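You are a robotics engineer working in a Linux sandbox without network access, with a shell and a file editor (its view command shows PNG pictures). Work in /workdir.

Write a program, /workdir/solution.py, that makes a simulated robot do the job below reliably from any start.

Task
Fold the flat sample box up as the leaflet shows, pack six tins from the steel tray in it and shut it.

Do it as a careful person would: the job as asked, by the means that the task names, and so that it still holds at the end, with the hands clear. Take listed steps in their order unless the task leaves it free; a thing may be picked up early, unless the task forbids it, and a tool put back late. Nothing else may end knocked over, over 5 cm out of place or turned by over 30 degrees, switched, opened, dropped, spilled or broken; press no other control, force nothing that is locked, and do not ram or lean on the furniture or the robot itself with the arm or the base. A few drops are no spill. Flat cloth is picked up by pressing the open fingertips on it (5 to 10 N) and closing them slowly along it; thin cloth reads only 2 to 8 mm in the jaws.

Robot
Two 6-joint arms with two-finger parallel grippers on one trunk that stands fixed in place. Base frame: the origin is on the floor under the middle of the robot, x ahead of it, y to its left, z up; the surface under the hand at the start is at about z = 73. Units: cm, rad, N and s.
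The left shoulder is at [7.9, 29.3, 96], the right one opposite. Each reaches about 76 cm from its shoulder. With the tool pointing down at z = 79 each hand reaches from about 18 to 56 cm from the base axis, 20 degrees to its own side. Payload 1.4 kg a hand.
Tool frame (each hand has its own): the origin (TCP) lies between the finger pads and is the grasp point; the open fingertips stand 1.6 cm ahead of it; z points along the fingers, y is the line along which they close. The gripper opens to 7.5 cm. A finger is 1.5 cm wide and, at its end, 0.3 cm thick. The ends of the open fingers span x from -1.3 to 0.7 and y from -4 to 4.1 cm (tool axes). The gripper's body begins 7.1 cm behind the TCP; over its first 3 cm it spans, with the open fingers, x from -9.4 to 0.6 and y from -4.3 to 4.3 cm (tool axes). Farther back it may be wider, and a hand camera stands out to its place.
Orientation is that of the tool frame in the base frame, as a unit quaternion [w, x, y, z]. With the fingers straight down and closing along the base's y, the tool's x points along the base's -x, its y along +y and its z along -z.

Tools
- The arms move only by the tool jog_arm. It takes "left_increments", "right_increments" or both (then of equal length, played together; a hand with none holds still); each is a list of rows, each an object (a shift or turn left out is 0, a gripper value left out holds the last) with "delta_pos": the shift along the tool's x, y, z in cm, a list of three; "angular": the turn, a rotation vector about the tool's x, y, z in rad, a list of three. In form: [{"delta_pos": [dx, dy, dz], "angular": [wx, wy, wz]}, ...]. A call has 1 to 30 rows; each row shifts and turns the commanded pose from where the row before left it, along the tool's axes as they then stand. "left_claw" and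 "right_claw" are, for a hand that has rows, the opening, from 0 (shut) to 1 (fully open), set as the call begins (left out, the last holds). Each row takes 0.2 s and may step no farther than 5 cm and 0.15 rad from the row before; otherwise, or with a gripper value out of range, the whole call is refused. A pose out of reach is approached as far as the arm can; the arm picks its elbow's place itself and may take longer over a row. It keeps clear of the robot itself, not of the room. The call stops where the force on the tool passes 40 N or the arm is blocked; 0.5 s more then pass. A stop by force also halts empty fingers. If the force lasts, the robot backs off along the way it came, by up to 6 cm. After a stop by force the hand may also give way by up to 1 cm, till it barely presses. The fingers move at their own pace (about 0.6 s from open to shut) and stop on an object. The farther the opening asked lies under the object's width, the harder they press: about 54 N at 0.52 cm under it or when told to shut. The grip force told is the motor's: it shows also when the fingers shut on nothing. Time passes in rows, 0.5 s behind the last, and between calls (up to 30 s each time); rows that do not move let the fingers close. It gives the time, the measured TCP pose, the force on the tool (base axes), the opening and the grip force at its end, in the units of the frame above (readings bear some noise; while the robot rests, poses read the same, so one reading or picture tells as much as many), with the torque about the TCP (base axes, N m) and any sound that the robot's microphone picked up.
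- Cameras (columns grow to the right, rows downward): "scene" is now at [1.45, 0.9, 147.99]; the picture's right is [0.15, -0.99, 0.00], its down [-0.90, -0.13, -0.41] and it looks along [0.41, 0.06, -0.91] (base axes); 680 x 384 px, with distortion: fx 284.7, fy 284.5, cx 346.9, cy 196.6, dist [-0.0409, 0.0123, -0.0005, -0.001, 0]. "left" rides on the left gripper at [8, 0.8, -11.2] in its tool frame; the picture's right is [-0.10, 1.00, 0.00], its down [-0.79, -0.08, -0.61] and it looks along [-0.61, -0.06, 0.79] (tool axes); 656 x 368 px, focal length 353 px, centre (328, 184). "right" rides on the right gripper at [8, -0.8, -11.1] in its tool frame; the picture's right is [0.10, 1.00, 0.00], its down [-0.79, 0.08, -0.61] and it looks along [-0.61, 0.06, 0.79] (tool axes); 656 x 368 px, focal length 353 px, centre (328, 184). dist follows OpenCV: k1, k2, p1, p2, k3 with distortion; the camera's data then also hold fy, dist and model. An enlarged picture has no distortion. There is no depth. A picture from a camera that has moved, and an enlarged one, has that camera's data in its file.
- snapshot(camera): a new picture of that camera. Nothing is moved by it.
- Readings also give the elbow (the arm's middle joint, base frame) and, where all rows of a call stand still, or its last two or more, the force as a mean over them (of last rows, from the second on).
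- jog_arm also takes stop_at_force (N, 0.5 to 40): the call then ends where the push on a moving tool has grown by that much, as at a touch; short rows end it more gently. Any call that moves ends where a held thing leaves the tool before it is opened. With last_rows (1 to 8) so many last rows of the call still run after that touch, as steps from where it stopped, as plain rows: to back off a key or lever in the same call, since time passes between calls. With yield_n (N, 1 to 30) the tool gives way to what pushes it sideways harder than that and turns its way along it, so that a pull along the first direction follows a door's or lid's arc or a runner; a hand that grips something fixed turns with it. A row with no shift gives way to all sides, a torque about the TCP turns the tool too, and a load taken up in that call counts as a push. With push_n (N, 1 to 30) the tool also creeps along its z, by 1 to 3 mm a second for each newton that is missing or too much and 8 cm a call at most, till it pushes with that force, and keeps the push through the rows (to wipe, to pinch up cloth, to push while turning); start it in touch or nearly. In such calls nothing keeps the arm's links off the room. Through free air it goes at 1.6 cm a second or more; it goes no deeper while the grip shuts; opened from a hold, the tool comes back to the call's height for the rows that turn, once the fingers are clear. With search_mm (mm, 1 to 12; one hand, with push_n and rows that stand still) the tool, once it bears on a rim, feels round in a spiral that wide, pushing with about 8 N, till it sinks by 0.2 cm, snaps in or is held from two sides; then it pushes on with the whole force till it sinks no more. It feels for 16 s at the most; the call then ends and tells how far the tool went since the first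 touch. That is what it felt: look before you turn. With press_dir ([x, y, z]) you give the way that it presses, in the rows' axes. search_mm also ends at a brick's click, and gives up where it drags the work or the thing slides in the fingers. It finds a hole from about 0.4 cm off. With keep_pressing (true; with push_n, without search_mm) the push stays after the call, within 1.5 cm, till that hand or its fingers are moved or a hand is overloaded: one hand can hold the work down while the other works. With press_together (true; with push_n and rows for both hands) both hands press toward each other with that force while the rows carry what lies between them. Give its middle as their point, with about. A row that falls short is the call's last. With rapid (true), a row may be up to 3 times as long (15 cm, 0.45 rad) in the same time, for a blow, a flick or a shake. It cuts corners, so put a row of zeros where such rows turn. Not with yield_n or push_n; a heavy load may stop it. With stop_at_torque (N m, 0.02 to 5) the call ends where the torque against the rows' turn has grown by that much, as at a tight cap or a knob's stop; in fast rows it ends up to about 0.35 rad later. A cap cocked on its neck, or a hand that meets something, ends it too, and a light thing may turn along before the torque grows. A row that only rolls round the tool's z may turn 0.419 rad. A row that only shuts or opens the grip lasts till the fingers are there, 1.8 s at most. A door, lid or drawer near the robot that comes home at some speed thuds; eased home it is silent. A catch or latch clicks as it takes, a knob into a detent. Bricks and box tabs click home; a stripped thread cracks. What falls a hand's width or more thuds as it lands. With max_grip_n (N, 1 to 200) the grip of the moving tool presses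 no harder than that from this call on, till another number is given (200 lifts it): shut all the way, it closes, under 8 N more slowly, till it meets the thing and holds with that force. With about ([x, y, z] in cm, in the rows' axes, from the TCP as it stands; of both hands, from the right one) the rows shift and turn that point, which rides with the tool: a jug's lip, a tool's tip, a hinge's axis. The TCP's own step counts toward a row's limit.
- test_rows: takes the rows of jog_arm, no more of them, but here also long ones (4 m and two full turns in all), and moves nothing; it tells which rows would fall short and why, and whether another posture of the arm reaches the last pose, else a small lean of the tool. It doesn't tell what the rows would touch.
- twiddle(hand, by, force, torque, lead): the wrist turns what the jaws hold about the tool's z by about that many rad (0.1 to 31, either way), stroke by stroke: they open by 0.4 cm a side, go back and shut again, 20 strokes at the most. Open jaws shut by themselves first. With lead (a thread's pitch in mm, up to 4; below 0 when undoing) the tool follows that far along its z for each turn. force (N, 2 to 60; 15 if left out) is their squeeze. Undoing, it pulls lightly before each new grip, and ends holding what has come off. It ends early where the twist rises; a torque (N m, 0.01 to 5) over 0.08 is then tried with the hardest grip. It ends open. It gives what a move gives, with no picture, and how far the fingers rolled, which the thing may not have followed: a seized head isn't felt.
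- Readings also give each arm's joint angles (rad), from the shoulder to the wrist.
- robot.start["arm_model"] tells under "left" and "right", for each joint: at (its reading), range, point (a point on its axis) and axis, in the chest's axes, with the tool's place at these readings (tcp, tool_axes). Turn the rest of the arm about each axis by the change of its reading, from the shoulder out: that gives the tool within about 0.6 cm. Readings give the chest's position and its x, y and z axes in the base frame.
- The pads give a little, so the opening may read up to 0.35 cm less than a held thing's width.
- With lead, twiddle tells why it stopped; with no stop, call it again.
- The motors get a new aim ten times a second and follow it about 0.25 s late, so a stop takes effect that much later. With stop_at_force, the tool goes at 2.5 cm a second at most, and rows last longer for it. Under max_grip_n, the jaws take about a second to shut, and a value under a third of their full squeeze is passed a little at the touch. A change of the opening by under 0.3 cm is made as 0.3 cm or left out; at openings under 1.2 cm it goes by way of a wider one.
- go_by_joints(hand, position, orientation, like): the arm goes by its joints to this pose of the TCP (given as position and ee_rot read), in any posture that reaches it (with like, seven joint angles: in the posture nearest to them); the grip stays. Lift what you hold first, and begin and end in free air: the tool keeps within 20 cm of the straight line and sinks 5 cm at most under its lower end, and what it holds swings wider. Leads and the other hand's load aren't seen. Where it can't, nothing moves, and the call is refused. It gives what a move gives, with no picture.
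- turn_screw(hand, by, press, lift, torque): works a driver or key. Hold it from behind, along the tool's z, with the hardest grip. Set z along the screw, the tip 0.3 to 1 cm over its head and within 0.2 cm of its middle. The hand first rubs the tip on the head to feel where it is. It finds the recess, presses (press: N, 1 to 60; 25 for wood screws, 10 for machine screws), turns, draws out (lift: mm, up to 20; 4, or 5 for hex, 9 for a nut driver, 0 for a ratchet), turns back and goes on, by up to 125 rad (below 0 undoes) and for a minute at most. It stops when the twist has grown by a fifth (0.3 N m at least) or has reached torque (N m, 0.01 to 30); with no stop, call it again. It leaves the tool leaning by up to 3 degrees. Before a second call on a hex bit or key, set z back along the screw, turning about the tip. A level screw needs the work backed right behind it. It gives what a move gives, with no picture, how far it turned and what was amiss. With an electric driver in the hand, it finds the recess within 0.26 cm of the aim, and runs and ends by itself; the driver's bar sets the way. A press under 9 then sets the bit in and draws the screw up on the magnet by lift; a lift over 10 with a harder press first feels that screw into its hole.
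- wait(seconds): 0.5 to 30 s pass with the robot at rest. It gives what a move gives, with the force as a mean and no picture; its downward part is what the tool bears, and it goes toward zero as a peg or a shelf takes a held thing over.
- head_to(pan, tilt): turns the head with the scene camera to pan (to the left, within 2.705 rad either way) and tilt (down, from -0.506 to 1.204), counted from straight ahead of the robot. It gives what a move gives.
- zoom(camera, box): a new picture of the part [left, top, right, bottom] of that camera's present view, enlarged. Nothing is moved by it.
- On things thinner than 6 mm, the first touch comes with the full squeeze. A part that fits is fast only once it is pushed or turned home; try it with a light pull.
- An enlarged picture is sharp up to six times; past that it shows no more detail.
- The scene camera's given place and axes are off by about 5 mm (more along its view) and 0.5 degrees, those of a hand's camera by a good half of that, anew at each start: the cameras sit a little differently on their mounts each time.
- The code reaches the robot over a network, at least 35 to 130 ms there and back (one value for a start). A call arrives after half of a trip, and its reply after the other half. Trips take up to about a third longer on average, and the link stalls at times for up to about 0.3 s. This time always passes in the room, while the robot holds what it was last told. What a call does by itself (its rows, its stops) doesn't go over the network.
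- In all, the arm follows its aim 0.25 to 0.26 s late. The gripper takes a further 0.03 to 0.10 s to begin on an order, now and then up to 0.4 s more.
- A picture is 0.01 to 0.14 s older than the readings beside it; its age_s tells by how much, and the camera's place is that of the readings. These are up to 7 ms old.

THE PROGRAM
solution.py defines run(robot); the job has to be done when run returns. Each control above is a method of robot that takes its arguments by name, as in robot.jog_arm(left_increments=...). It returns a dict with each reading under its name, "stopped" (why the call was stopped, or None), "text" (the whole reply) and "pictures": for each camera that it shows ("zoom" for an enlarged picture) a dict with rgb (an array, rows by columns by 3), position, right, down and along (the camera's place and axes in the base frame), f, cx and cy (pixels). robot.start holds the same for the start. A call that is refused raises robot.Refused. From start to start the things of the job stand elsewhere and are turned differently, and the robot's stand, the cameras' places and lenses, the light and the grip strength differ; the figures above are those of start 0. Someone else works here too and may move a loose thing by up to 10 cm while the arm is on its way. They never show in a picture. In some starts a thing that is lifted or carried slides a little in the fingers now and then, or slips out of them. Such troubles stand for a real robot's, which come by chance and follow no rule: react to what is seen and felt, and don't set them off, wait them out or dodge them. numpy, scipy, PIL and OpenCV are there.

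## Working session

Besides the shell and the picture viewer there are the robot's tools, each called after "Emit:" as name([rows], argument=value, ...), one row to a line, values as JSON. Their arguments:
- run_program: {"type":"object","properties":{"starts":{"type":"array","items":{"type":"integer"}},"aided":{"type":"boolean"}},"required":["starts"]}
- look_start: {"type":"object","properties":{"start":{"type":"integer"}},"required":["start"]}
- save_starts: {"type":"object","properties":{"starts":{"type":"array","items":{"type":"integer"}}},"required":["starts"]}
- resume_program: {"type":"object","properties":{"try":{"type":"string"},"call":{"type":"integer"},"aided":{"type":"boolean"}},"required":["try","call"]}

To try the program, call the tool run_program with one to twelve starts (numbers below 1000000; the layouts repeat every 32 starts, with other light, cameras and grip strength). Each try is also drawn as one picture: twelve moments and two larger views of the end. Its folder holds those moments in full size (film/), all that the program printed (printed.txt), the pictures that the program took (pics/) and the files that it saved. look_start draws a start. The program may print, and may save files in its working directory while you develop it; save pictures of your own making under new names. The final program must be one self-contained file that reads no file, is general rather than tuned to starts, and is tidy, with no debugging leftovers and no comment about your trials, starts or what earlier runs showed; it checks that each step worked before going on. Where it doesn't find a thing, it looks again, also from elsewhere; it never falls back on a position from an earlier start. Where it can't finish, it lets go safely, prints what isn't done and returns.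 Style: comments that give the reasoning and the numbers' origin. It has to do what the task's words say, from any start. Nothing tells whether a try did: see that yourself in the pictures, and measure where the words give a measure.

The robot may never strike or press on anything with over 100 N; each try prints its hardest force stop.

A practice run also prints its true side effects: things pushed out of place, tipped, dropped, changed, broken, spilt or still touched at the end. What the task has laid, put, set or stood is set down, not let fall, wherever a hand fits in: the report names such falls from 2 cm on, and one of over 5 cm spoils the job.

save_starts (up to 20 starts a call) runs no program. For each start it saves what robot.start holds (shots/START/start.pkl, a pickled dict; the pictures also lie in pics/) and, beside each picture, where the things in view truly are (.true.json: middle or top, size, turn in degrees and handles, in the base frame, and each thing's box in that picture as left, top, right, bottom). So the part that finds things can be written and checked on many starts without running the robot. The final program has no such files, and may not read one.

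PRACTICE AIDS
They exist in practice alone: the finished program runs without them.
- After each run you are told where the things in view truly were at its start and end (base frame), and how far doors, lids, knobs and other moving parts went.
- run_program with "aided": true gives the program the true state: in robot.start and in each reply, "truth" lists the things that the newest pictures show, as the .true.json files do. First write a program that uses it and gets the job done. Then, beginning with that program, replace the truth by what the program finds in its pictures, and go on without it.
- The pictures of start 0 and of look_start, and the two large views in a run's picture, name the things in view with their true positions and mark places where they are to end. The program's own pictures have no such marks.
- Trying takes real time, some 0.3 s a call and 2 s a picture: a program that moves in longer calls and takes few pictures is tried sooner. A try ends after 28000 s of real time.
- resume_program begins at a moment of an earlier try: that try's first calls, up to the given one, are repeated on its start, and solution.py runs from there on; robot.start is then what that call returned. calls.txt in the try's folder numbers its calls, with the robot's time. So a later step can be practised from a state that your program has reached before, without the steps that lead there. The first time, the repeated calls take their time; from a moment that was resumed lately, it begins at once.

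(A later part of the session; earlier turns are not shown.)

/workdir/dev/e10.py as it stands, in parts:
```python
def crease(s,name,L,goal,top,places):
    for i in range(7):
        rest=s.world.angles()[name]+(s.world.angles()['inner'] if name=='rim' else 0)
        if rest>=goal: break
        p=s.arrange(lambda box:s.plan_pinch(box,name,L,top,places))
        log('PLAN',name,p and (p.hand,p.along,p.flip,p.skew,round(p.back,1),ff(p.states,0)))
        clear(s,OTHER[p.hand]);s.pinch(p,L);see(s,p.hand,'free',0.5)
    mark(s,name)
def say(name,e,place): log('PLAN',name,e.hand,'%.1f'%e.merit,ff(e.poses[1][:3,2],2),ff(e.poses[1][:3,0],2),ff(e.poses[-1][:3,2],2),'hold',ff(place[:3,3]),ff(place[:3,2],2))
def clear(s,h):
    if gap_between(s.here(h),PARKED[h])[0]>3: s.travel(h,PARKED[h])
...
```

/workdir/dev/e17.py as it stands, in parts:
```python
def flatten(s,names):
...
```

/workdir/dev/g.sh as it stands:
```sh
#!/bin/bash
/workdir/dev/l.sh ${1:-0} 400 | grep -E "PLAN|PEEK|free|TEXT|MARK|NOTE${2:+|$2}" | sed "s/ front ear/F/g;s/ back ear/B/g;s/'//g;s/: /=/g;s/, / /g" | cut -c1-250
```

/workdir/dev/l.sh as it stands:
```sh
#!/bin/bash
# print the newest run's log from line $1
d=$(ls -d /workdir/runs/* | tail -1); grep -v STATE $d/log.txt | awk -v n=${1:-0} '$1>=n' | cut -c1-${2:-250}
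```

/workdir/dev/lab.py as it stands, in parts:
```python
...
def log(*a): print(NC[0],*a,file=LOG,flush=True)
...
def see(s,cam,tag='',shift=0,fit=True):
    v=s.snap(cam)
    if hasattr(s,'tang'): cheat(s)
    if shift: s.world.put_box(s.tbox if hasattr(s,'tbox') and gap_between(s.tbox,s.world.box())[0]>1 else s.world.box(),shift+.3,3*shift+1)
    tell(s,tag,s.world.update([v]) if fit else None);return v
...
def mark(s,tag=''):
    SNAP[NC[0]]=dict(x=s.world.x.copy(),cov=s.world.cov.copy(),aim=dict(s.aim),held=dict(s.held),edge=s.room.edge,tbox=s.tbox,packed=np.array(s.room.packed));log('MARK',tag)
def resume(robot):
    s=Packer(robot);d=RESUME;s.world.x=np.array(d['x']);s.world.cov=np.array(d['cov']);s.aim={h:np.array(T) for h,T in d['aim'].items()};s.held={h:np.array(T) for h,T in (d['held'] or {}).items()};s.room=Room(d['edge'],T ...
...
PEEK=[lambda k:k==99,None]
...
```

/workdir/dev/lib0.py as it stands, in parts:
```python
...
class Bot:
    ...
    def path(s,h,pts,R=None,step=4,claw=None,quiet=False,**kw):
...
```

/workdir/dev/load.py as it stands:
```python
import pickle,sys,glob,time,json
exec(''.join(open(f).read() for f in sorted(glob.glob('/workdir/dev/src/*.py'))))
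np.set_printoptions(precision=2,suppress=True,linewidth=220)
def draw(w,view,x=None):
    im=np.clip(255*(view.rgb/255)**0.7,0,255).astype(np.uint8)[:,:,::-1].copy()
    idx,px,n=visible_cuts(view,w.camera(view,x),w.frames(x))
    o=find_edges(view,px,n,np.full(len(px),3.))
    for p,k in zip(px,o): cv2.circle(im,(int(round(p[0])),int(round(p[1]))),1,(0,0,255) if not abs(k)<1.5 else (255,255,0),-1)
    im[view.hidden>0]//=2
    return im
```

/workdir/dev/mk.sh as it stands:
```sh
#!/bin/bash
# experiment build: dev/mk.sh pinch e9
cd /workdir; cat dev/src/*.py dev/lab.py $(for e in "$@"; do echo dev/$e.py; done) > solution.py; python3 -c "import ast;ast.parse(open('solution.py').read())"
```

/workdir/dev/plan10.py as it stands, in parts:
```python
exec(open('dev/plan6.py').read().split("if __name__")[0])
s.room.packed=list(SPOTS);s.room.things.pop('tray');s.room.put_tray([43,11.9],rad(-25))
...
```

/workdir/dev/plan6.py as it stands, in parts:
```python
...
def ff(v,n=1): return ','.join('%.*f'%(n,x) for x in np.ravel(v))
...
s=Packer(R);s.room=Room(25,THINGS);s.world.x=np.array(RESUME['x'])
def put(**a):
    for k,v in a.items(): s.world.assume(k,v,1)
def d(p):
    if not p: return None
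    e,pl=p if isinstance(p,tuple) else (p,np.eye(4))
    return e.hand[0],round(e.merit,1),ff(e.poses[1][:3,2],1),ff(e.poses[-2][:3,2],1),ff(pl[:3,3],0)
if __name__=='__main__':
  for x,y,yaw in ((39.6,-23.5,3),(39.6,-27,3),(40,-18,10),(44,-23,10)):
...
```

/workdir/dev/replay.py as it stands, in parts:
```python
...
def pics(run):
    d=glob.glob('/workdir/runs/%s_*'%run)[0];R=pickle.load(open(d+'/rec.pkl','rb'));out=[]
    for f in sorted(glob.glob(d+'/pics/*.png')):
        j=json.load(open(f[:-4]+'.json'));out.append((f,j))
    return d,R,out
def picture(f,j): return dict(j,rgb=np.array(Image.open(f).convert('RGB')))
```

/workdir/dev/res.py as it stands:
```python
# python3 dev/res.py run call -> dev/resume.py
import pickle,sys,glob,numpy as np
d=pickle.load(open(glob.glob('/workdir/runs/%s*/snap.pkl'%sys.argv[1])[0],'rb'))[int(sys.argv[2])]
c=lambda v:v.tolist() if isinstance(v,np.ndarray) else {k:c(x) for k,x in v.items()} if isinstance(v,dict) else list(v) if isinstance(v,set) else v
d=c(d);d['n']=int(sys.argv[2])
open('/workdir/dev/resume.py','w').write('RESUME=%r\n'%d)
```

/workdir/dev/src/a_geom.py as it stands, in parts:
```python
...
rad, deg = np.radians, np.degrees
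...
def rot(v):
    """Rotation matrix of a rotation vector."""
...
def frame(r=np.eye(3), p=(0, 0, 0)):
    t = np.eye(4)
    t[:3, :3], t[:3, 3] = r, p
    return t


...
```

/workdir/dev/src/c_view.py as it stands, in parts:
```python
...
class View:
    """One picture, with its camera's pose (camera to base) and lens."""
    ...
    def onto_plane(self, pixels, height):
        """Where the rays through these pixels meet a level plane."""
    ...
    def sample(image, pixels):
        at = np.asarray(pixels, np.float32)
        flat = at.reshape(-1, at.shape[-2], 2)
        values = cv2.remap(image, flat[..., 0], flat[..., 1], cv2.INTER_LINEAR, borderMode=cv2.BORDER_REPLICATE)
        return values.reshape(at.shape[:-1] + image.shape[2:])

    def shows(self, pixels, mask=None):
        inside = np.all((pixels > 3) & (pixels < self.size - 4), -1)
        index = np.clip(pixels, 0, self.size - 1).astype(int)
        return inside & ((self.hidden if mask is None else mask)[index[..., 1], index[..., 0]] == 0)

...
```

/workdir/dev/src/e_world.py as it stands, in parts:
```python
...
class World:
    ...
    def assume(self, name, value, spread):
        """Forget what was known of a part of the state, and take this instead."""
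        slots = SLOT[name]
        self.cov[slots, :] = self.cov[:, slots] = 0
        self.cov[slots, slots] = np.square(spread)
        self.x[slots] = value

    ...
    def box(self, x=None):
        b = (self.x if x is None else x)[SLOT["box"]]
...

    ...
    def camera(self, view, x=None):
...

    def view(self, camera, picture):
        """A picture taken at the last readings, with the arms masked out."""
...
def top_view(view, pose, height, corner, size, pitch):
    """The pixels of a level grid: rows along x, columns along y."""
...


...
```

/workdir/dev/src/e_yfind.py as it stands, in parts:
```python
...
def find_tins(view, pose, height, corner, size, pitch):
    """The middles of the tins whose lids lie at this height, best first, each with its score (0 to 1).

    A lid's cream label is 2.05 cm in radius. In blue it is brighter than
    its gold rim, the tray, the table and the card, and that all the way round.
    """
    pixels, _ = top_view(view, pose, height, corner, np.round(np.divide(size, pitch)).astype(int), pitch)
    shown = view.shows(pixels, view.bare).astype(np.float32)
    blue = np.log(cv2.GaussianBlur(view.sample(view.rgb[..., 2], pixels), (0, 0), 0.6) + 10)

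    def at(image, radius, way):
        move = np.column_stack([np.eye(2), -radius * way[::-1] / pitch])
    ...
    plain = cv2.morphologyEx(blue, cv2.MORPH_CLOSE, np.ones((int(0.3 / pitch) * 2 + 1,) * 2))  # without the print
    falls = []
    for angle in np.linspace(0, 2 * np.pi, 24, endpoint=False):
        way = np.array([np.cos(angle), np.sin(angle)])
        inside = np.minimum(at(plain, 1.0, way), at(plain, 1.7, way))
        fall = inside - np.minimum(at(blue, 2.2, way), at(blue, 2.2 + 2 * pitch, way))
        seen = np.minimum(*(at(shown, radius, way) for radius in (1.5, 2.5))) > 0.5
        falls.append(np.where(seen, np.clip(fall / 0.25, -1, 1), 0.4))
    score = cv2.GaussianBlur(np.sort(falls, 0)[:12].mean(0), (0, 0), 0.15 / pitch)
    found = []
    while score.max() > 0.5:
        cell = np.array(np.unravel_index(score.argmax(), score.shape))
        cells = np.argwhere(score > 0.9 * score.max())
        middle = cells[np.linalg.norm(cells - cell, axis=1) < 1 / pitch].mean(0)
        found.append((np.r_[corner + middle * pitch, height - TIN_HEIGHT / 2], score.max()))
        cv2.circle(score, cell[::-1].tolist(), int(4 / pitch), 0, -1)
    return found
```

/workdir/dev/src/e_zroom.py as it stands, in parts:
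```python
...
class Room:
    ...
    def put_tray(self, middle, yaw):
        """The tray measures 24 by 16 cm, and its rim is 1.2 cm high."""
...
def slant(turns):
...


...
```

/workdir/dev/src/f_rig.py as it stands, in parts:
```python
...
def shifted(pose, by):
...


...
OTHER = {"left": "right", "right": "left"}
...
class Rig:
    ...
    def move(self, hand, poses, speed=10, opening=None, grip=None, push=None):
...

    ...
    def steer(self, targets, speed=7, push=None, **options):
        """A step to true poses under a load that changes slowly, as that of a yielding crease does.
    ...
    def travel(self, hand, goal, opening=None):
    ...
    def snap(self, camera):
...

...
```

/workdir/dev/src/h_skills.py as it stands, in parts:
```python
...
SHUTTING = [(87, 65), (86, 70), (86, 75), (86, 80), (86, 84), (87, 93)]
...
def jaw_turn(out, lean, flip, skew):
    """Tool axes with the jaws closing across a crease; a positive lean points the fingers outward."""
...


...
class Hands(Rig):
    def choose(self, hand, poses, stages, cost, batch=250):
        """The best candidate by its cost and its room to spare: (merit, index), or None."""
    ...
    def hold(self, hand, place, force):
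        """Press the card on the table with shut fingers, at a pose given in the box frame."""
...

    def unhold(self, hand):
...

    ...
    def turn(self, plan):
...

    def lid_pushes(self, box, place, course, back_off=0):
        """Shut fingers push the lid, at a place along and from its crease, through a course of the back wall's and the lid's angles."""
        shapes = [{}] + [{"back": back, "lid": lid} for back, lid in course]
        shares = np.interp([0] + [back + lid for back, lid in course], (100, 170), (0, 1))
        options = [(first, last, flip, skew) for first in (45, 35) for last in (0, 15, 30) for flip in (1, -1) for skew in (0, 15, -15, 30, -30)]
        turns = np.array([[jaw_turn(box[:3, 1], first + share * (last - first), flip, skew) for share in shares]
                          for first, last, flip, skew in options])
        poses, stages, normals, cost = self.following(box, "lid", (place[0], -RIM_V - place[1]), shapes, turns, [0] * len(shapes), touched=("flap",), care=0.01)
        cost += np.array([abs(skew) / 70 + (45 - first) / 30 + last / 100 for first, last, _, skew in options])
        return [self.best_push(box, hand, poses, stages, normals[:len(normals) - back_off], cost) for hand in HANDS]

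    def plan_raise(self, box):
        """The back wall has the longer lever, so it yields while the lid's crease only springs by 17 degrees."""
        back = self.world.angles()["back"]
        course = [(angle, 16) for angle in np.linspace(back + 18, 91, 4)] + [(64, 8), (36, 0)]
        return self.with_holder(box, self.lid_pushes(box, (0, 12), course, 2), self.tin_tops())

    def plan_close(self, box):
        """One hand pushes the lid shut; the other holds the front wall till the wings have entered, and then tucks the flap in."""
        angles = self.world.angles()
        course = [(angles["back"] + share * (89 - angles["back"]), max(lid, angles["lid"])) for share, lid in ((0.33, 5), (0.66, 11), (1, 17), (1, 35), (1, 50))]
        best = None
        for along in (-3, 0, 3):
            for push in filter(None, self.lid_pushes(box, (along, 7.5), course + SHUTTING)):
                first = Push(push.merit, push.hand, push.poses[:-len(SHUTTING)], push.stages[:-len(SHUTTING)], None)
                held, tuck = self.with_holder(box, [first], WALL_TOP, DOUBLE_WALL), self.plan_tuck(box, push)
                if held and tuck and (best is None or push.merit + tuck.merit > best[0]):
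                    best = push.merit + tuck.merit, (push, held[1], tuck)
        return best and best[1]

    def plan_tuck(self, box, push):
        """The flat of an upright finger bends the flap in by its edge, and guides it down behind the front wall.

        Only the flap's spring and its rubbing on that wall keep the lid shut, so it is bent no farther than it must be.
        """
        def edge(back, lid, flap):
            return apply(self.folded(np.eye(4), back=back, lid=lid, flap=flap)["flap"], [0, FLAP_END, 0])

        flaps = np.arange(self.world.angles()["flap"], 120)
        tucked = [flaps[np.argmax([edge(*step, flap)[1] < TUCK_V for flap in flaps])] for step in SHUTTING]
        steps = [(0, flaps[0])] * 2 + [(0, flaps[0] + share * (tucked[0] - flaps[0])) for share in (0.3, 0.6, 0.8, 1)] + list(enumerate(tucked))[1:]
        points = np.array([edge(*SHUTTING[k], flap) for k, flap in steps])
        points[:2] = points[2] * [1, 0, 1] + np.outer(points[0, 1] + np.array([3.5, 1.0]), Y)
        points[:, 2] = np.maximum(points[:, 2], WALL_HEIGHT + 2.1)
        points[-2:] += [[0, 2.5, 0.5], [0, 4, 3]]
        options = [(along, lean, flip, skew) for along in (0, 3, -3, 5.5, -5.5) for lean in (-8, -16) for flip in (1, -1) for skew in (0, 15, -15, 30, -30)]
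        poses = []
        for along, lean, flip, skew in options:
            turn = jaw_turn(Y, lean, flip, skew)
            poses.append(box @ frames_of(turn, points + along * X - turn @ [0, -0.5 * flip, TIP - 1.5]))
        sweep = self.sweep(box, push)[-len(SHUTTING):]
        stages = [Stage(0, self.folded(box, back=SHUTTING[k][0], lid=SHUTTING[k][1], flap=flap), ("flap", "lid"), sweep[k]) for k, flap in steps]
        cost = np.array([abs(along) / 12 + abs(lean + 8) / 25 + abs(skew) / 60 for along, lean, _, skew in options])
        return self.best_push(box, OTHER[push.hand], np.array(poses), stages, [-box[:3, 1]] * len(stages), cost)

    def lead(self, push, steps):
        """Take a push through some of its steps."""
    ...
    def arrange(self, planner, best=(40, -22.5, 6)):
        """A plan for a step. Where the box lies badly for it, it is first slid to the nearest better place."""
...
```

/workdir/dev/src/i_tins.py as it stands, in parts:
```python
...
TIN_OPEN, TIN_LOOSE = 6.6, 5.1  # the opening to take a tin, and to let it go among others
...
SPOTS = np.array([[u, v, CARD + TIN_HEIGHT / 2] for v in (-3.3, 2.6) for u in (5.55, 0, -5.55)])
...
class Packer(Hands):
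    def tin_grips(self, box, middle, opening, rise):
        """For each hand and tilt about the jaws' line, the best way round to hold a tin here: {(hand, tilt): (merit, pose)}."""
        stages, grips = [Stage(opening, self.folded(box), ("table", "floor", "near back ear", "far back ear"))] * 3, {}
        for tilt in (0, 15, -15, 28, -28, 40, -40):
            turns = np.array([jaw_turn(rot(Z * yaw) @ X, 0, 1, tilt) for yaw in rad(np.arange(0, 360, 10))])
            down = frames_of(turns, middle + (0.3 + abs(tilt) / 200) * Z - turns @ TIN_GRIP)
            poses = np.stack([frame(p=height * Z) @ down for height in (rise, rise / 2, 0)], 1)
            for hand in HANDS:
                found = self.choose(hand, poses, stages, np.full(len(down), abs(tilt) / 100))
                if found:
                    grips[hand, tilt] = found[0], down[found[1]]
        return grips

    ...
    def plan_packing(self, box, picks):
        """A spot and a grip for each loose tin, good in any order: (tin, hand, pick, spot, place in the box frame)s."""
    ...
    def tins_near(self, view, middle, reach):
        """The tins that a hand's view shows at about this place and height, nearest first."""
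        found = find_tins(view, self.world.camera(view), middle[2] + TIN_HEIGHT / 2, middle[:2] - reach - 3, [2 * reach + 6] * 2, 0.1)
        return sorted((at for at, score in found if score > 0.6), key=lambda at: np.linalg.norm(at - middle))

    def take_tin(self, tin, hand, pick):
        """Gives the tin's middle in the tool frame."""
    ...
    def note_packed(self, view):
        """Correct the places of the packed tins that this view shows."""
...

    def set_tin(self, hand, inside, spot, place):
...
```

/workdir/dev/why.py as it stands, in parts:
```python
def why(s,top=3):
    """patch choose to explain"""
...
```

```bash
cd /workdir; python3 - <<'EOF'
p='dev/src/h_skills.py';t=open(p).read()
t=t.replace('def lid_pushes(self, box, place, course, back_off=0):','def lid_pushes(self, box, place, course, last=30, back_off=0):')
t=t.replace('''        options = [(first, last, flip, skew) for first in (45, 35) for last in (0, 15, 30) for flip in (1, -1) for skew in (0, 15, -15, 30, -30)]
        turns = np.array([[jaw_turn(box[:3, 1], first + share * (last - first), flip, skew) for share in shares]
                          for first, last, flip, skew in options])''','''        options = [(first, flip, skew) for first in (45, 52, 37) for flip in (1, -1) for skew in (0, 15, -15, 30, -30)]
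        turns = np.array([[jaw_turn(box[:3, 1], first + share * (last - first), flip, skew) for share in shares] for first, flip, skew in options])''')
t=t.replace('cost += np.array([abs(skew) / 70 + (45 - first) / 30 + last / 100 for first, last, _, skew in options])','cost += np.array([abs(skew) / 70 + abs(45 - first) / 30 for first, _, skew in options])')
t=t.replace('self.lid_pushes(box, (0, 12), course, 2)','self.lid_pushes(box, (0, 12), course, back_off=2)')
open(p,'w').write(t)
EOF
cat > dev/t.py <<'EOF'
exec(open('dev/plan6.py').read().split("if __name__")[0])
s.room.packed=list(SPOTS);s.room.things.pop('tray');s.room.put_tray([43,11.9],rad(-25))
B=frame(rot(Z*rad(5)),[39.6,-22.5,73])
put(back=47,lid=5,flap=49)
angles=s.world.angles()
course = [(angles["back"] + share * (89 - angles["back"]), max(lid, angles["lid"])) for share, lid in ((0.33, 5), (0.66, 11), (1, 17), (1, 35), (1, 50))]
for lever in (7,8.5,10):
 for last in (20,30,40):
  for al in (-4,0,4):
    p=s.lid_pushes(B,(al,lever),course+SHUTTING,last)[1]
    if p:
        t=s.plan_tuck(B,p)
        print(lever,last,al,d(p),'tuck',d(t),t and (ff(t.poses[4][:3,3]),ff(t.poses[4][:3,0])))
why(s)
p=s.lid_pushes(B,(-4,10),course+SHUTTING)[1]
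if p: s.plan_tuck(B,p)
EOF
python3 dev/t.py 2>&1 | cut -c1-250 | head -50
```

```text
7 20 -4 ('r', np.float64(-0.5), '0.3,0.7,-0.7', '0.3,0.3,-0.9', '0,0,0') tuck ('l', np.float64(-0.2), '-0.0,-0.3,-1.0', '-0.0,-0.3,-1.0', '0,0,0') ('-3.0,7.4,8.1', '-1.0,-0.0,0.0')
7 20 0 ('r', np.float64(-0.8), '0.5,0.7,-0.5', '0.5,0.3,-0.8', '0,0,0') tuck ('l', np.float64(-0.2), '-0.0,-0.3,-1.0', '-0.0,-0.3,-1.0', '0,0,0') ('-3.0,7.4,8.1', '-1.0,-0.0,0.0')
7 30 -4 ('r', np.float64(-0.5), '0.3,0.7,-0.7', '0.3,0.5,-0.8', '0,0,0') tuck ('l', np.float64(-0.2), '-0.0,-0.3,-1.0', '-0.0,-0.3,-1.0', '0,0,0') ('-3.0,7.4,8.1', '-1.0,-0.0,0.0')
7 30 0 ('r', np.float64(-0.8), '0.5,0.7,-0.5', '0.5,0.4,-0.8', '0,0,0') tuck ('l', np.float64(-0.2), '-0.0,-0.3,-1.0', '-0.0,-0.3,-1.0', '0,0,0') ('-3.0,7.4,8.1', '-1.0,-0.0,0.0')
7 40 -4 ('r', np.float64(-0.5), '0.3,0.7,-0.7', '0.3,0.6,-0.7', '0,0,0') tuck ('l', np.float64(-0.2), '-0.0,-0.3,-1.0', '-0.0,-0.3,-1.0', '0,0,0') ('-3.0,7.4,8.1', '-1.0,-0.0,0.0')
7 40 0 ('r', np.float64(-0.8), '0.5,0.7,-0.5', '0.5,0.6,-0.7', '0,0,0') tuck ('l', np.float64(-0.2), '-0.0,-0.3,-1.0', '-0.0,-0.3,-1.0', '0,0,0') ('-3.0,7.4,8.1', '-1.0,-0.0,0.0')
8.5 20 -4 ('r', np.float64(0.3), '0.3,0.7,-0.7', '0.3,0.3,-0.9', '0,0,0') tuck ('l', np.float64(-0.2), '-0.0,-0.3,-1.0', '-0.0,-0.3,-1.0', '0,0,0') ('-3.0,7.4,8.1', '-1.0,-0.0,0.0')
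8.5 20 0 ('r', np.float64(-0.1), '0.3,0.7,-0.7', '0.3,0.3,-0.9', '0,0,0') tuck ('l', np.float64(-0.6), '0.3,-0.3,-0.9', '0.3,-0.3,-0.9', '0,0,0') ('3.0,7.4,8.1', '-1.0,-0.1,-0.2')
8.5 30 -4 ('r', np.float64(0.3), '0.3,0.7,-0.7', '0.3,0.5,-0.8', '0,0,0') tuck ('l', np.float64(-0.2), '-0.0,-0.3,-1.0', '-0.0,-0.3,-1.0', '0,0,0') ('-3.0,7.4,8.1', '-1.0,-0.0,0.0')
8.5 30 0 ('r', np.float64(-0.1), '0.3,0.7,-0.7', '0.3,0.5,-0.8', '0,0,0') tuck ('l', np.float64(-0.2), '-0.0,-0.3,-1.0', '-0.0,-0.3,-1.0', '0,0,0') ('-3.0,7.4,8.1', '-1.0,-0.0,0.0')
8.5 40 -4 ('r', np.float64(0.3), '0.3,0.7,-0.7', '0.3,0.6,-0.7', '0,0,0') tuck ('l', np.float64(-0.2), '-0.0,-0.3,-1.0', '-0.0,-0.3,-1.0', '0,0,0') ('-3.0,7.4,8.1', '-1.0,-0.0,0.0')
8.5 40 0 ('r', np.float64(-0.1), '0.3,0.7,-0.7', '0.3,0.6,-0.7', '0,0,0') tuck ('l', np.float64(-0.2), '-0.0,-0.3,-1.0', '-0.0,-0.3,-1.0', '0,0,0') ('-3.0,7.4,8.1', '-1.0,-0.0,0.0')
10 20 -4 ('r', np.float64(0.3), '0.3,0.6,-0.8', '0.3,0.3,-0.9', '0,0,0') tuck ('l', np.float64(-0.9), '0.3,-0.3,-0.9', '0.3,-0.3,-0.9', '0,0,0') ('3.0,7.4,8.1', '-1.0,-0.1,-0.2')
10 20 0 ('r', np.float64(0.3), '0.3,0.6,-0.8', '0.3,0.3,-0.9', '0,0,0') tuck None None
10 20 4 ('r', np.float64(-0.0), '0.3,0.6,-0.8', '0.3,0.3,-0.9', '0,0,0') tuck None None
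10 30 -4 ('r', np.float64(0.3), '0.3,0.6,-0.8', '0.3,0.5,-0.8', '0,0,0') tuck ('l', np.float64(-0.2), '-0.0,-0.3,-1.0', '-0.0,-0.3,-1.0', '0,0,0') ('-3.0,7.4,8.1', '-1.0,-0.0,0.0')
10 30 0 ('r', np.float64(0.3), '0.3,0.6,-0.8', '0.3,0.5,-0.8', '0,0,0') tuck ('l', np.float64(-0.5), '-0.0,-0.3,-1.0', '-0.0,-0.3,-1.0', '0,0,0') ('-3.0,7.4,8.1', '-1.0,-0.0,0.0')
10 30 4 ('r', np.float64(-0.0), '0.3,0.6,-0.8', '0.3,0.5,-0.8', '0,0,0') tuck ('l', np.float64(-0.3), '0.3,-0.3,-0.9', '0.3,-0.3,-0.9', '0,0,0') ('-0.0,7.4,8.1', '-1.0,-0.1,-0.2')
10 40 -4 ('r', np.float64(0.3), '0.3,0.6,-0.8', '0.3,0.6,-0.7', '0,0,0') tuck ('l', np.float64(-0.2), '-0.0,-0.3,-1.0', '-0.0,-0.3,-1.0', '0,0,0') ('-3.0,7.4,8.1', '-1.0,-0.0,0.0')
10 40 0 ('r', np.float64(0.3), '0.3,0.6,-0.8', '0.3,0.6,-0.7', '0,0,0') tuck ('l', np.float64(-0.2), '-0.0,-0.3,-1.0', '-0.0,-0.3,-1.0', '0,0,0') ('-3.0,7.4,8.1', '-1.0,-0.0,0.0')
10 40 4 ('r', np.float64(-0.0), '0.3,0.6,-0.8', '0.3,0.6,-0.7', '0,0,0') tuck ('l', np.float64(-0.2), '-0.0,-0.3,-1.0', '-0.0,-0.3,-1.0', '0,0,0') ('-3.0,7.4,8.1', '-1.0,-0.0,0.0')
left n 30 reachable 0 best room [-11.53 -10.75  -9.05  -7.47  -5.85  -4.73  -3.92  -3.4   -3.28  -3.12  -2.98  -2.89  -2.78] q [ 1.36  1.47  0.24  2.02  2.16 -1.69]
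right ok (np.float64(0.2545261719276518), np.int64(22))
left ok (np.float64(-0.19154761092822387), np.int64(50))
```

```bash
cd /workdir; python3 - <<'EOF'
p='dev/src/h_skills.py';t=open(p).read()
t=t.replace('''        for along in (-3, 0, 3):
            for push in filter(None, self.lid_pushes(box, (along, 7.5), course + SHUTTING)):''','''        for along in (-2.5, 0):
            for push in filter(None, self.lid_pushes(box, (along, 8.5), course + SHUTTING)):''')
t=t.replace('self.plan_tuck(box, push)\n','self.plan_tuck(box, push, along)\n').replace('def plan_tuck(self, box, push):','def plan_tuck(self, box, push, middle):')
t=t.replace('for along in (0, 3, -3, 5.5, -5.5) for lean in (-8, -16)','for along in (0, 2.5, -2.5, 5, -5) for lean in (-10, -17)')
t=t.replace('abs(along) / 12 + abs(lean + 8) / 25','abs(along - middle) / 10 + abs(lean + 10) / 25')
open(p,'w').write(t)
EOF
python3 dev/plan10.py
cat > dev/e20.py <<'EOF'
def tins(s):
    while len(s.room.packed)<6:
        clear(s,'left');clear(s,'right');v=see(s,'scene','free')
        f=find_tins(v,s.world.camera(v),75.6,np.array([26.,-8]),(40,40),0.2)
        s.room.loose=[p for p,c in f][:6-len(s.room.packed)]
        picks=[s.tin_grips(s.world.box(),m,TIN_OPEN,5) for m in s.room.loose]
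        for tin,h,pick,spot,place in s.arrange(lambda box:s.plan_packing(box,picks)):
            inside=s.take_tin(tin,h,pick);s.set_tin(h,inside,spot,place)
    s.note_packed(see(s,h,'free',0.3));log('NOTE all',[ff(p[:2]) for p in s.room.packed]);mark(s,'packed')
def lift(s):
    e,place=s.arrange(s.plan_lift);h=e.hand;say('lift',e,place)
    clear(s,h);s.hold(OTHER[h],place,20);s.turn(e);s.world.assume('back',17,6);s.world.assume('lid',7,3);see(s,h,'free',0.3);mark(s,'lifted')
def raise_back(s):
    e,place=s.plan_raise(s.world.box());h=e.hand;say('raise',e,place)
    poses=s.push(e);s.world.assume('back',47,3);s.move(h,[*poses[-2:],shifted(poses[-1],-3*poses[-1][:3,2])]);see(s,'scene','free',0.3);s.unhold(OTHER[h]);mark(s,'raised')
def close(s):
    e,place,tuck=s.plan_close(s.world.box());h=e.hand;o=OTHER[h];say('close',e,place);say('tuck',tuck,place)
    s.hold(o,place,16);n=len(e.poses)-len(SHUTTING)
    poses=s.push(e,n)
    s.world.assume('back',89,2);s.world.assume('lid',50,2)
    B=s.world.box();T=B@tuck.poses[0];held=s.held.pop(o)
    s.move(o,[held,shifted(held,B[:3,:3]@[0,1,1.2]),shifted(held,B[:3,:3]@[0,6,2])],speed=8);s.peek(h,0)
    s.lead(e,[n]);s.world.assume('back',87,2);s.world.assume('lid',65,2);s.travel(o,T);see(s,o,'before tuck',0.3);mark(s,'before tuck')
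    tuck_in(s,e,tuck)
def tuck_in(s,e,tuck):
    h=e.hand;o=OTHER[h];n=len(e.poses)-len(SHUTTING);B=s.world.box()
    s.move(o,B@tuck.poses[1],speed=6)
    s.lead(tuck,range(2,6));s.snap(o)
    for k in (1,2,3):
        s.steer({h:B@e.poses[n+k],o:B@tuck.poses[5+k]},speed=5);s.peek(h,0)
    s.steer({h:B@e.poses[n+3]},speed=5);s.peek(h,0);s.snap(o)
    s.move(o,B@tuck.poses[-2:],speed=7);s.peek(h,0)
    s.lead(e,[n+4,n+5]);mark(s,'down');P=B@e.poses[-1]
    s.move(h,[P,shifted(P,3*Z)],speed=4);s.peek(h,1);s.move(h,shifted(P,12*Z-5*B[:3,1]),speed=8);s.peek(h,1);s.snap(o)
def main(robot,S):
    s=resume(robot);S.append(s);PEEK[0]=lambda k:k==99
    crease(s,'flap',4.2,40,93,(0,3,-3))
    flatten(s,['near back ear','far back ear'])
    tins(s);PEEK[0]=lambda k:True;PEEK[1]='scene'
    lift(s);raise_back(s);close(s)
EOF
python3 dev/res.py 044 562; dev/mk.sh resume e10 e17 e20; ls runs | tail -8
```

```text
39.6 -23.5 5
 lift ('r', np.float64(-0.2), '0.0,0.2,-1.0', '0.0,0.2,-1.0', '0,3,4') 0.3
 raise ('r', np.float64(-0.2), '0.5,0.6,-0.6', '0.5,0.6,-0.6', '0,3,4') 0.2
 close (('r', np.float64(-0.2), '0.5,0.6,-0.6', '0.5,0.4,-0.8', '-0,8,7'), '-3.3,-0.1,6.8', ('l', np.float64(-0.0), '0.3,-0.2,-1.0', '0.3,-0.2,-1.0', '0,0,0'), '-1.0,-0.0,-0.3') 0.8
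 close (('r', np.float64(0.6), '0.3,0.7,-0.7', '0.3,0.5,-0.8', '-0,8,7'), '-2.9,-0.2,6.8', ('l', np.float64(-0.0), '0.3,-0.2,-1.0', '0.3,-0.2,-1.0', '0,0,0'), '-1.0,-0.0,-0.3') 0.8
-2.1,12.5,7.9
-2.1,10.0,7.9
-2.1,8.5,7.9
-2.1,7.7,7.1
-2.1,7.1,6.6
-2.1,6.4,6.3
-2.1,6.4,5.9
-2.1,6.4,5.9
-2.1,6.4,5.9
-2.1,8.9,6.4
-2.1,10.4,8.9
39.6 -20 5
 lift ('r', np.float64(-0.2), '0.0,0.2,-1.0', '0.0,0.2,-1.0', '-0,3,4') 0.3
 raise ('r', np.float64(-0.1), '0.5,0.7,-0.5', '0.5,0.7,-0.5', '-0,3,4') 0.2
 close (('r', np.float64(0.3), '0.3,0.7,-0.7', '0.3,0.5,-0.8', '-0,8,7'), '-2.9,-0.2,6.8', ('l', np.float64(0.3), '0.0,-0.2,-1.0', '0.0,-0.2,-1.0', '0,0,0'), '-1.0,-0.0,0.0') 0.9
 close (('r', np.float64(0.6), '0.3,0.7,-0.7', '0.3,0.5,-0.8', '-0,8,7'), '-2.9,-0.2,6.8', ('l', np.float64(0.3), '0.0,-0.2,-1.0', '0.0,-0.2,-1.0', '0,0,0'), '-1.0,-0.0,0.0') 0.9
41 -22 15
 lift ('r', np.float64(-0.7), '0.2,0.2,-1.0', '0.2,0.2,-1.0', '0,3,4') 0.3
 raise None 0.0
 close (('r', np.float64(-0.2), '0.5,0.6,-0.6', '0.5,0.4,-0.8', '-0,8,7'), '-0.8,-0.1,6.8', ('l', np.float64(0.1), '0.0,-0.3,-1.0', '0.0,-0.3,-1.0', '0,0,0'), '-1.0,-0.0,0.0') 1.0
 close (('r', np.float64(0.4), '0.5,0.6,-0.6', '0.5,0.4,-0.8', '-0,8,7'), '-0.8,-0.1,6.8', ('l', np.float64(0.1), '0.0,-0.3,-1.0', '0.0,-0.3,-1.0', '0,0,0'), '-1.0,-0.0,0.0') 1.0
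43 -23 10
 lift ('r', np.float64(-0.7), '0.2,0.2,-1.0', '0.2,0.2,-1.0', '-1,3,4') 0.2
 raise None 0.0
 close (('r', np.float64(-0.2), '0.5,0.6,-0.6', '0.5,0.4,-0.8', '-0,8,7'), '-3.3,-0.1,6.8', ('l', np.float64(-0.1), '0.0,-0.3,-1.0', '0.0,-0.3,-1.0', '0,0,0'), '-1.0,-0.0,0.0') 0.8
 close (('r', np.float64(0.6), '0.3,0.7,-0.7', '0.3,0.5,-0.8', '-0,8,7'), '-2.9,-0.2,6.8', ('l', np.float64(-0.1), '0.0,-0.3,-1.0', '0.0,-0.3,-1.0', '0,0,0'), '-1.0,-0.0,0.0') 0.8
043_start10
044_start10
045_start10
046_start10
047_start10
048_start10
049_start10
050_start10
```

Emit:
resume_program(try="044_start10", call=562, aided=true)

```text
start 10: the program crashed; ended at 896 s after 88 calls; force stops 0; side effects: none; picture: runs/051_start10/film.png
truly, at the start (base frame, cm): flat sample box middle [38.3, -23.4, 73.1], turned -177.0 degrees; tin middle [41.4, 8.4, 74.5], turned 61.0 degrees; flat sample box inside top [38.3, -23.5, 73.3], turned -177.0 degrees; tin middle [51.5, 12.2, 74.5], turned 38.0 degrees; tin middle [37.7, 18.5, 74.5], turned 130.0 degrees; tin middle [48.3, 5.3, 74.5], turned 15.0 degrees; tin middle [44.6, 15.3, 74.5], turned 84.0 degrees; tin middle [34.5, 11.6, 74.5], turned 107.0 degrees; flat sample box front wall middle [37.8, -13.3, 73.1], turned to -0.0 degrees (shut 90.0, open 0.0); flat sample box wall top middle [37.7, -10.5, 73.1], turned to -0.0 degrees (shut 90.0, open 0.0); flat sample box inner wall middle [37.5, -7.7, 73.1], turned to -0.0 degrees (shut 90.0, open 0.0); flat sample box right front ear middle [25.7, -13.8, 73.1], turned to -0.0 degrees (shut 90.0, open 0.0); flat sample box right side middle [26.2, -24.0, 73.1], turned to 0.0 degrees (shut 90.0, open 0.0); flat sample box left front ear middle [49.9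, -12.5, 73.1], turned to -0.0 degrees (shut 90.0, open 0.0); flat sample box left side middle [50.4, -22.8, 73.1], turned to 0.0 degrees (shut 90.0, open 0.0); flat sample box back wall middle [38.8, -33.5, 73.1], turned to -0.0 degrees (shut 90.0, open 0.0)
truly, at the end (base frame, cm): flat sample box middle [40.5, -23.6, 73.2], turned -175.0 degrees; tin middle [41.4, 8.4, 74.5], turned 61.0 degrees; flat sample box inside top [40.6, -23.8, 73.3], turned -175.0 degrees; tin middle [51.5, 12.2, 74.5], turned 38.0 degrees; tin middle [37.7, 18.5, 74.5], turned 130.0 degrees; tin middle [48.3, 5.3, 74.5], turned 15.0 degrees; tin middle [44.6, 15.3, 74.5], turned 84.0 degrees; tin middle [34.5, 11.6, 74.5], turned 107.0 degrees; steel tray middle [43.0, 11.9, 73.6], turned 65.0 degrees; flat sample box front wall middle [39.9, -15.9, 75.6], turned to 89.4 degrees (shut 90.0, open 0.0); flat sample box wall top middle [40.0, -16.3, 78.1], turned to 86.6 degrees (shut 90.0, open 0.0); flat sample box inner wall middle [40.0, -16.7, 75.7], turned to 92.6 degrees (shut 90.0, open 0.0); flat sample box right front ear middle [33.2, -16.8, 75.7], turned to 89.6 degrees (shut 90.0, open 0.0); flat sample box right side middle [30.9, -24.4, 75.6], turned to 89.0 degrees (shut 90.0, open 0.0); flat sample box left side middle [50.2, -22.8, 75.6], turned to 89.0 degrees (shut 90.0, open 0.0)
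truly, parts that move: flat sample box front wall turns from 90 (shut) to 0 (open) degrees: -0 at the start, -0 to 90.5 on the way, 89.4 at the end; flat sample box wall top turns from 90 (shut) to 0 (open) degrees: -0 at the start, -0 to 86.6 on the way, 86.6 at the end; flat sample box inner wall turns from 90 (shut) to 0 (open) degrees: -0 at the start, -0 to 92.7 on the way, 92.6 at the end; flat sample box right front ear turns from 90 (shut) to 0 (open) degrees: -0 at the start, -0 to 89.9 on the way, 89.6 at the end; flat sample box right side turns from 90 (shut) to 0 (open) degrees: 0 at the start, 0 to 89.1 on the way, 89 at the end; flat sample box left front ear turns from 90 (shut) to 0 (open) degrees: -0 at the start, -0 to 89.6 on the way, 89.6 at the end; flat sample box left side turns from 90 (shut) to 0 (open) degrees: 0 at the start, 0 to 89.1 on the way, 89 at the end; flat sample box back wall turns from 90 (shut) to 0 (open) degrees: -0 at the start, -0.2 to -0 on the way, -0.2 at the end
Traceback (most recent call last):
  File "solution.py", line 1760, in run
    try: main(robot,S)
         ~~~~^^^^^^^^^
  File "solution.py", line 1863, in main
    tins(s);PEEK[0]=lambda k:True;PEEK[1]='scene'
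    ~~~~^^^
  File "solution.py", line 1832, in tins
    inside=s.take_tin(tin,h,pick);s.set_tin(h,inside,spot,place)
  File "solution.py", line 1636, in take_tin
    raise Trouble("a tin is not where it was")
<run_path>.Trouble: a tin is not where it was
```

```bash
cd /workdir; dev/g.sh 562; dev/l.sh 640 220 | tail -8; ls runs/051_start10/pics | tail -4
```

```text
562 PLAN flap (right -3 -1 0 np.float64(2.9) -2,7,0,6,7,11,14,7,25,22,7,38,30,6,52)
570 PEEK 39.1,-25.3,3.0 {flap=13.6 near wing=92.8 far wing=94.3 nearB=81.9 farB=76.1 near=89.0}
573 LOOK free True 61/72 box 38.2,-25.2,-0.0,0.0,0.0,3.8 true 39.1,-25.2,3.0 {front=(90 None) rim=(87 None) inner=(92 None) flap=(13 13.6) far=(89 None) farF=(90 None) farB=(76 76.1) far wing=(94 94.3) near=(89 89.0) nearF=(90 None) nearB=(82 81.9) n
573 PLAN flap (right -3 -1 0 np.float64(2.8) 2,7,13,12,7,35,22,6,52,32,6,69,42,5,87)
582 PEEK 39.1,-25.2,3.0 {flap=82.9 near wing=92.8 far wing=94.3 nearB=81.9 farB=76.1 near=89.0}
585 LOOK free True 61/70 box 38.3,-25.3,-0.0,0.0,0.0,3.5 true 39.1,-25.3,3.0 {front=(90 None) rim=(87 None) inner=(92 None) flap=(40 39.8) far=(89 None) farF=(90 None) farB=(76 76.1) far wing=(94 94.3) near=(89 89.0) nearF=(90 None) nearB=(82 81.9) n
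585 PLAN flap (right 0 -1 0 np.float64(3.7) 2,7,40,2,4,86,3,4,88,3,4,93)
594 PEEK 39.1,-25.3,3.0 {flap=93.9 near wing=92.8 far wing=94.3 nearB=81.8 farB=76.1 near=89.0}
597 LOOK free True 65/70 box 38.2,-25.0,-0.0,0.0,0.0,3.6 true 39.0,-25.0,3.0 {front=(90 None) rim=(87 None) inner=(92 None) flap=(49 48.3) far=(89 None) farF=(90 None) farB=(76 76.1) far wing=(94 94.3) near=(89 89.0) nearF=(90 None) nearB=(82 81.8) n
597 MARK flap
597 PLAN nearB right 0.8 0.00,0.34,-0.94 -1.00,0.00,-0.00 0.00,0.34,-0.94 hold 3.1,8.2,6.7 -0.04,-0.67,-0.74
615 LOOK free True 79/90 box 38.4,-25.0,-0.0,0.0,0.0,3.4 true 39.1,-25.2,3.0 {front=(90 89.4) rim=(87 86.5) inner=(92 92.6) flap=(48 None) far=(89 89.0) farF=(90 None) farB=(76 None) far wing=(94 None) near=(89 89.0) nearF=(90 None) nearB=(96 95.9) n
615 PLAN farB right 0.9 0.00,0.34,-0.94 -1.00,-0.00,-0.00 0.00,0.34,-0.94 hold -3.6,7.5,6.9 0.22,-0.45,-0.87
635 LOOK free True 59/67 box 38.3,-25.0,-0.0,0.0,0.0,3.3 true 39.2,-25.3,3.0 {front=(90 89.4) rim=(87 86.6) inner=(92 92.6) flap=(48 None) far=(88 None) farF=(90 89.6) farB=(88 88.8) far wing=(94 None) near=(89 89.0) nearF=(90 89.6) nearB=(96 None) n
636 MARK flattened
639 LOOK free True 116/127 box 38.5,-25.0,-0.0,0.0,0.0,3.2 true 39.1,-25.2,3.0 {front=(90 None) rim=(87 None) inner=(92 None) flap=(48 48.1) far=(89 None) farF=(90 None) farB=(89 88.8) far wing=(94 94.2) near=(89 89.0) nearF=(90 None) nearB=(96 95.8)
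642 l tip -4.7,62.9,24.2 z 0.00,-0.00,-1.00 e 0.3,0.1,-0.2 F 3,0,0 M -0.05,-0.03,0.00 w 0.0 38
643 r tip 9.5,0.0,2.4 z -0.03,0.00,-1.00 e -0.2,0.0,0.2 F -1,-1,3 M 0.00,0.05,0.04 w 3.46 0
644 r tip 9.4,0.0,2.2 z -0.03,0.00,-1.00 e -0.3,0.0,0.1 F -1,0,-0 M -0.00,-0.08,0.00 w 0.26 28
645 r tip 11.1,1.6,2.3 z -0.02,0.00,-1.00 e -0.2,0.0,0.2 F -7,-2,0 M 0.05,-0.12,0.00 w 0.26 28
646 r tip 11.1,1.7,2.3 z -0.02,0.00,-1.00 e -0.2,0.1,0.2 F 4,0,-1 M 0.02,0.04,-0.00 w 3.55 0
647 r tip 11.0,1.5,6.4 z -0.03,0.00,-1.00 e -0.4,-0.1,-0.3 F 4,1,-1 M -0.00,-0.06,-0.02 w 3.55 0
648 LOOK check True 18/23 box 39.5,-22.6,-0.0,-0.0,-0.0,4.8 true 40.5,-23.6,5.0 {'front': (90, 89.4), 'rim': (87, 86.6), 'inner': (92, 92.6), 'flap': (48, None), 'far': (89, 89.0), 'far front ear': (90, 89.6), 'far back 
649 r tip 0.6,41.8,6.5 z 0.63,0.06,-0.77 e -0.6,0.0,0.2 F -4,-10,0 M 0.04,0.09,0.10 w 6.66 0
712_right.json
712_right.png
714_right.json
714_right.png
```

View /workdir/runs/051_start10/pics/714_right.png

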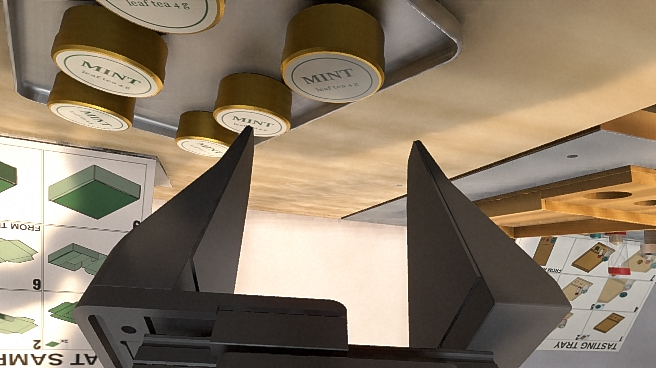

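```bash
cd /workdir; cat dev/replay.py | head -40; cat dev/tins.py | head -30; grep -n "NOTE\|PLAN tin" runs/047_start10/log.txt | cut -c1-200 | head
```

```text
from load import *
from PIL import Image
def pics(run):
    d=glob.glob('/workdir/runs/%s_*'%run)[0];R=pickle.load(open(d+'/rec.pkl','rb'));out=[]
    for f in sorted(glob.glob(d+'/pics/*.png')):
        j=json.load(open(f[:-4]+'.json'));out.append((f,j))
    return d,R,out
def picture(f,j): return dict(j,rgb=np.array(Image.open(f).convert('RGB')))
import sys;sys.path.insert(0,'dev')
from load import *
E={k:e for e,ks in {20:(0,11,16,21,24),25:(1,2,5,8,9,10,15,17,22,30),30:(6,12,13,14,18,19,23,25,26,28),35:(3,4,7,20,27,29,31)}.items() for k in ks}
for cam,pitch in (('scene',0.2),('left',0.1)):
  print(cam)
  for n in range(32):
    st=pickle.load(open(f'shots/{n}/start.pkl','rb'));w=World();w.note_readings(st)
    v=w.view(cam,st['pictures'][cam]);t=time.time()
    f=find_tins(v,w.camera(v),75.6,np.array([E[n],-25.]),(50,75),pitch)
    tr=json.load(open(f'shots/{n}/pics/000_scene.true.json'));tr=tr if isinstance(tr,list) else tr['things']
    T=np.array([t['centre'] for t in tr if t['name']=='tin'])
    e=[(p-T[np.linalg.norm(T-p,axis=1).argmin()])[:2] for p,s in f];good=[np.linalg.norm(x)<(3 if cam=="scene" else 5) for x in e]
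    m=np.mean([x for x,g in zip(e,good) if g],0) if any(good) else 0
    print(n,' '.join('%.2f'%s+('' if g else '!') for (p,s),g in zip(f,good)),'|',m,'%.2f'%max([np.linalg.norm(x-m) for x,g in zip(e,good) if g]+[0]),'%.1fs'%(time.time()-t))
4:700 NOTE tins [('51.2,12.9', 1.0), ('34.0,12.1', 0.99), ('44.2,16.0', 0.96), ('41.0,8.9', 0.96), ('48.0,5.7', 0.96), ('37.1,19.0', 0.91)]
5:700 PLAN tin right 37.1,19.0,74.5 5.5,-3.3,1.4 -0.1,0.5,-0.9 -0.5,0.9,0.0
11:706 NOTE inside 0.17,-0.00,1.47
19:713 NOTE packed 5.5,-3.3,1.4
20:713 PLAN tin right 51.2,12.9,74.5 0.0,-3.3,1.4 0.1,0.6,-0.8 -0.1,1.0,-0.0
26:719 NOTE inside 0.18,-0.00,1.29
34:726 NOTE packed -0.5,-3.3,1.4
35:726 PLAN tin right 48.0,5.7,74.5 -5.5,-3.3,1.4 -0.0,0.3,-1.0 0.1,1.0,-0.0
41:732 NOTE inside -0.44,0.00,1.18
49:739 NOTE packed -5.4,-3.3,1.4
```

```bash
cd /workdir; python3 - <<'EOF'
p='dev/src/e_yfind.py';t=open(p).read()
a=t.index("    A lid's cream");b=t.index("    score = cv2")
t=t[:a]+'''    A lid's cream label is 2.05 cm in radius. All the way round it has more blue than
    its gold rim, the tray, the table and the card; in shadow it still has a greater share of blue.
    """
    pixels, _ = top_view(view, pose, height, corner, np.round(np.divide(size, pitch)).astype(int), pitch)
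    shown = view.shows(pixels, view.bare).astype(np.float32)
    red, _, blue = cv2.split(np.log(cv2.GaussianBlur(view.sample(view.rgb, pixels), (0, 0), 0.6) + 10))
    cues = np.dstack([blue, blue - red])

    def at(image, radius, way):
        move = np.column_stack([np.eye(2), -radius * way[::-1] / pitch])
        return cv2.warpAffine(image, move, image.shape[1::-1])

    plain = np.dstack([cv2.morphologyEx(blue, cv2.MORPH_CLOSE, np.ones((int(0.3 / pitch) * 2 + 1,) * 2)), cues[..., 1]])  # without the print
    falls = []
    for angle in np.linspace(0, 2 * np.pi, 24, endpoint=False):
        way = np.array([np.cos(angle), np.sin(angle)])
        inside = np.minimum(at(plain, 1.0, way), at(plain, 1.7, way))
        fall = (inside - np.minimum(at(cues, 2.2, way), at(cues, 2.2 + 2 * pitch, way))).max(-1)
        seen = np.minimum(*(at(shown, radius, way) for radius in (1.5, 2.5))) > 0.5
        falls.append(np.where(seen, np.clip(fall / 0.25, -1, 1), 0.4))
'''+t[b:]
open(p,'w').write(t)
EOF
cat > dev/t.py <<'EOF'
import sys;sys.path.insert(0,'dev')
from replay import *
for run in('051','047'):
  d,R,P=pics(run)
  for f,j in (P[-1:] if run=='051' else [p for p in P if 'right' in p[0]][:14]):
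    v=View('right',picture(f,j));m=v.onto_plane([[328,120]],75.6)[0]
    print(f[-13:],[(np.round(p[:2],1).tolist(),round(float(c),2)) for p,c in find_tins(v,v.pose,75.6,m[:2]-12,[24,24],0.1)])
EOF
python3 dev/t.py; python3 dev/tins.py 2>&1 | cut -c1-110 | awk 'NR<=34' | cut -d'|' -f1 | paste - - | column -t -s$'\t'
```

```text
714_right.png [([53.6, 13.2], 0.73), ([46.2, 16.8], 0.52)]
770_right.png [([37.0, 20.9], 0.76)]
776_right.png [([52.1, -30.2], 0.61)]
783_right.png [([51.7, 15.2], 0.69), ([43.7, 18.3], 0.68)]
789_right.png [([45.6, -29.4], 0.89)]
796_right.png [([48.7, 6.4], 0.92)]
803_right.png [([35.0, -30.1], 0.56), ([43.8, -29.4], 0.56)]
810_right.png [([44.7, 17.7], 0.77)]
816_right.png [([45.0, -29.3], 0.63)]
823_right.png [([41.1, 9.6], 0.69)]
829_right.png [([39.7, -29.1], 0.98), ([44.6, -29.3], 0.97), ([48.7, -19.4], 0.53)]
837_right.png [([34.0, 13.0], 0.81)]
843_right.png [([34.2, -29.5], 0.98), ([40.0, -29.1], 0.97), ([44.8, -30.2], 0.66)]
849_right.png [([34.2, -29.4], 0.99), ([33.8, -23.5], 0.97), ([40.0, -29.1], 0.97), ([44.9, -22.7], 0.95), ([39.9, -23.1], 0.94)]
858_right.png []bash: column: command not found
```

```bash
cd /workdir; python3 dev/tins.py 2>&1 | cut -c1-110 | awk 'NR<=34' | cut -d'|' -f1 | paste - - 
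```

```text
scene	0 0.98 0.97 0.59 0.50! 
1 1.00 1.00 0.98 0.96 0.74 0.61 	2 1.00 1.00 1.00 1.00 1.00 0.99 
3 1.00 1.00 0.98 	4 0.99 0.82 0.81 0.63 0.50 
5 1.00 0.99 0.99 0.97 0.92 0.89 	6 1.00 0.99 0.98 0.92 0.87 0.70 0.50! 
7 1.00 1.00 1.00 1.00 0.98 0.97 	8 1.00 0.99 0.99 0.91 
9 0.99 0.99 0.99 0.92 0.90 0.84 0.54! 	10 1.00 0.96 0.93 0.93 0.74 
11 0.99 0.95 0.94 0.92 0.91 0.91 	12 1.00 0.99 0.98 0.96 0.90 0.84 
13 0.76 	14 0.98 0.98 0.97 0.90 0.86 0.66! 0.54 
15 1.00 1.00 0.99 0.98 0.91 0.54! 0.51 	16 1.00 0.99 0.96 0.94 0.93 0.86 
17 0.99 0.99 0.97 0.94 0.53 0.52 	18 0.98 0.98 0.96 0.94 0.93 0.54 
19 1.00 1.00 1.00 1.00 1.00 0.99 	20 0.99 0.96 0.95 0.78 0.51! 0.51! 
21 0.98 0.94 0.79 0.67 0.63 	22 1.00 1.00 0.97 0.91 0.67 0.52 0.52! 
23 0.99 0.96 0.80 0.76 0.75 0.60 	24 1.00 1.00 1.00 0.89 0.86 0.65! 
25 1.00 1.00 1.00 0.97 0.95 0.95 0.54! 	26 0.96 0.96 0.88 0.87 0.83 
27 0.99 0.98 0.97 0.63 0.53 0.52! 	28 0.99 0.98 0.95 0.93 0.89 0.74 0.51! 
29 1.00 0.99 0.98 0.97 0.96 0.94 0.77! 	30 0.87 0.54 0.53! 
31 1.00 1.00 1.00 1.00 1.00 0.73 0.50! 	left
```

```bash
cd /workdir; python3 - <<'EOF'
p='dev/src/i_tins.py';t=open(p).read()
t=t.replace("found = self.choose(hand, poses, stages, np.full(len(down), abs(tilt) / 100))","# A negative tilt also lowers the camera, which then sees the lid at a slant.\n                found = self.choose(hand, poses, stages, np.full(len(down), max(tilt / 100, -tilt / 60)))")
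t=t.replace("if score > 0.6)","if score > 0.55)")
open(p,'w').write(t)
p='dev/e20.py';t=open(p).read()
t=t.replace("""    crease(s,'flap',4.2,40,93,(0,3,-3))
    flatten(s,['near back ear','far back ear'])
""","")
open(p,'w').write(t)
EOF
python3 dev/res.py 051 636; dev/mk.sh resume e10 e17 e20
```

```text
(no output)
```

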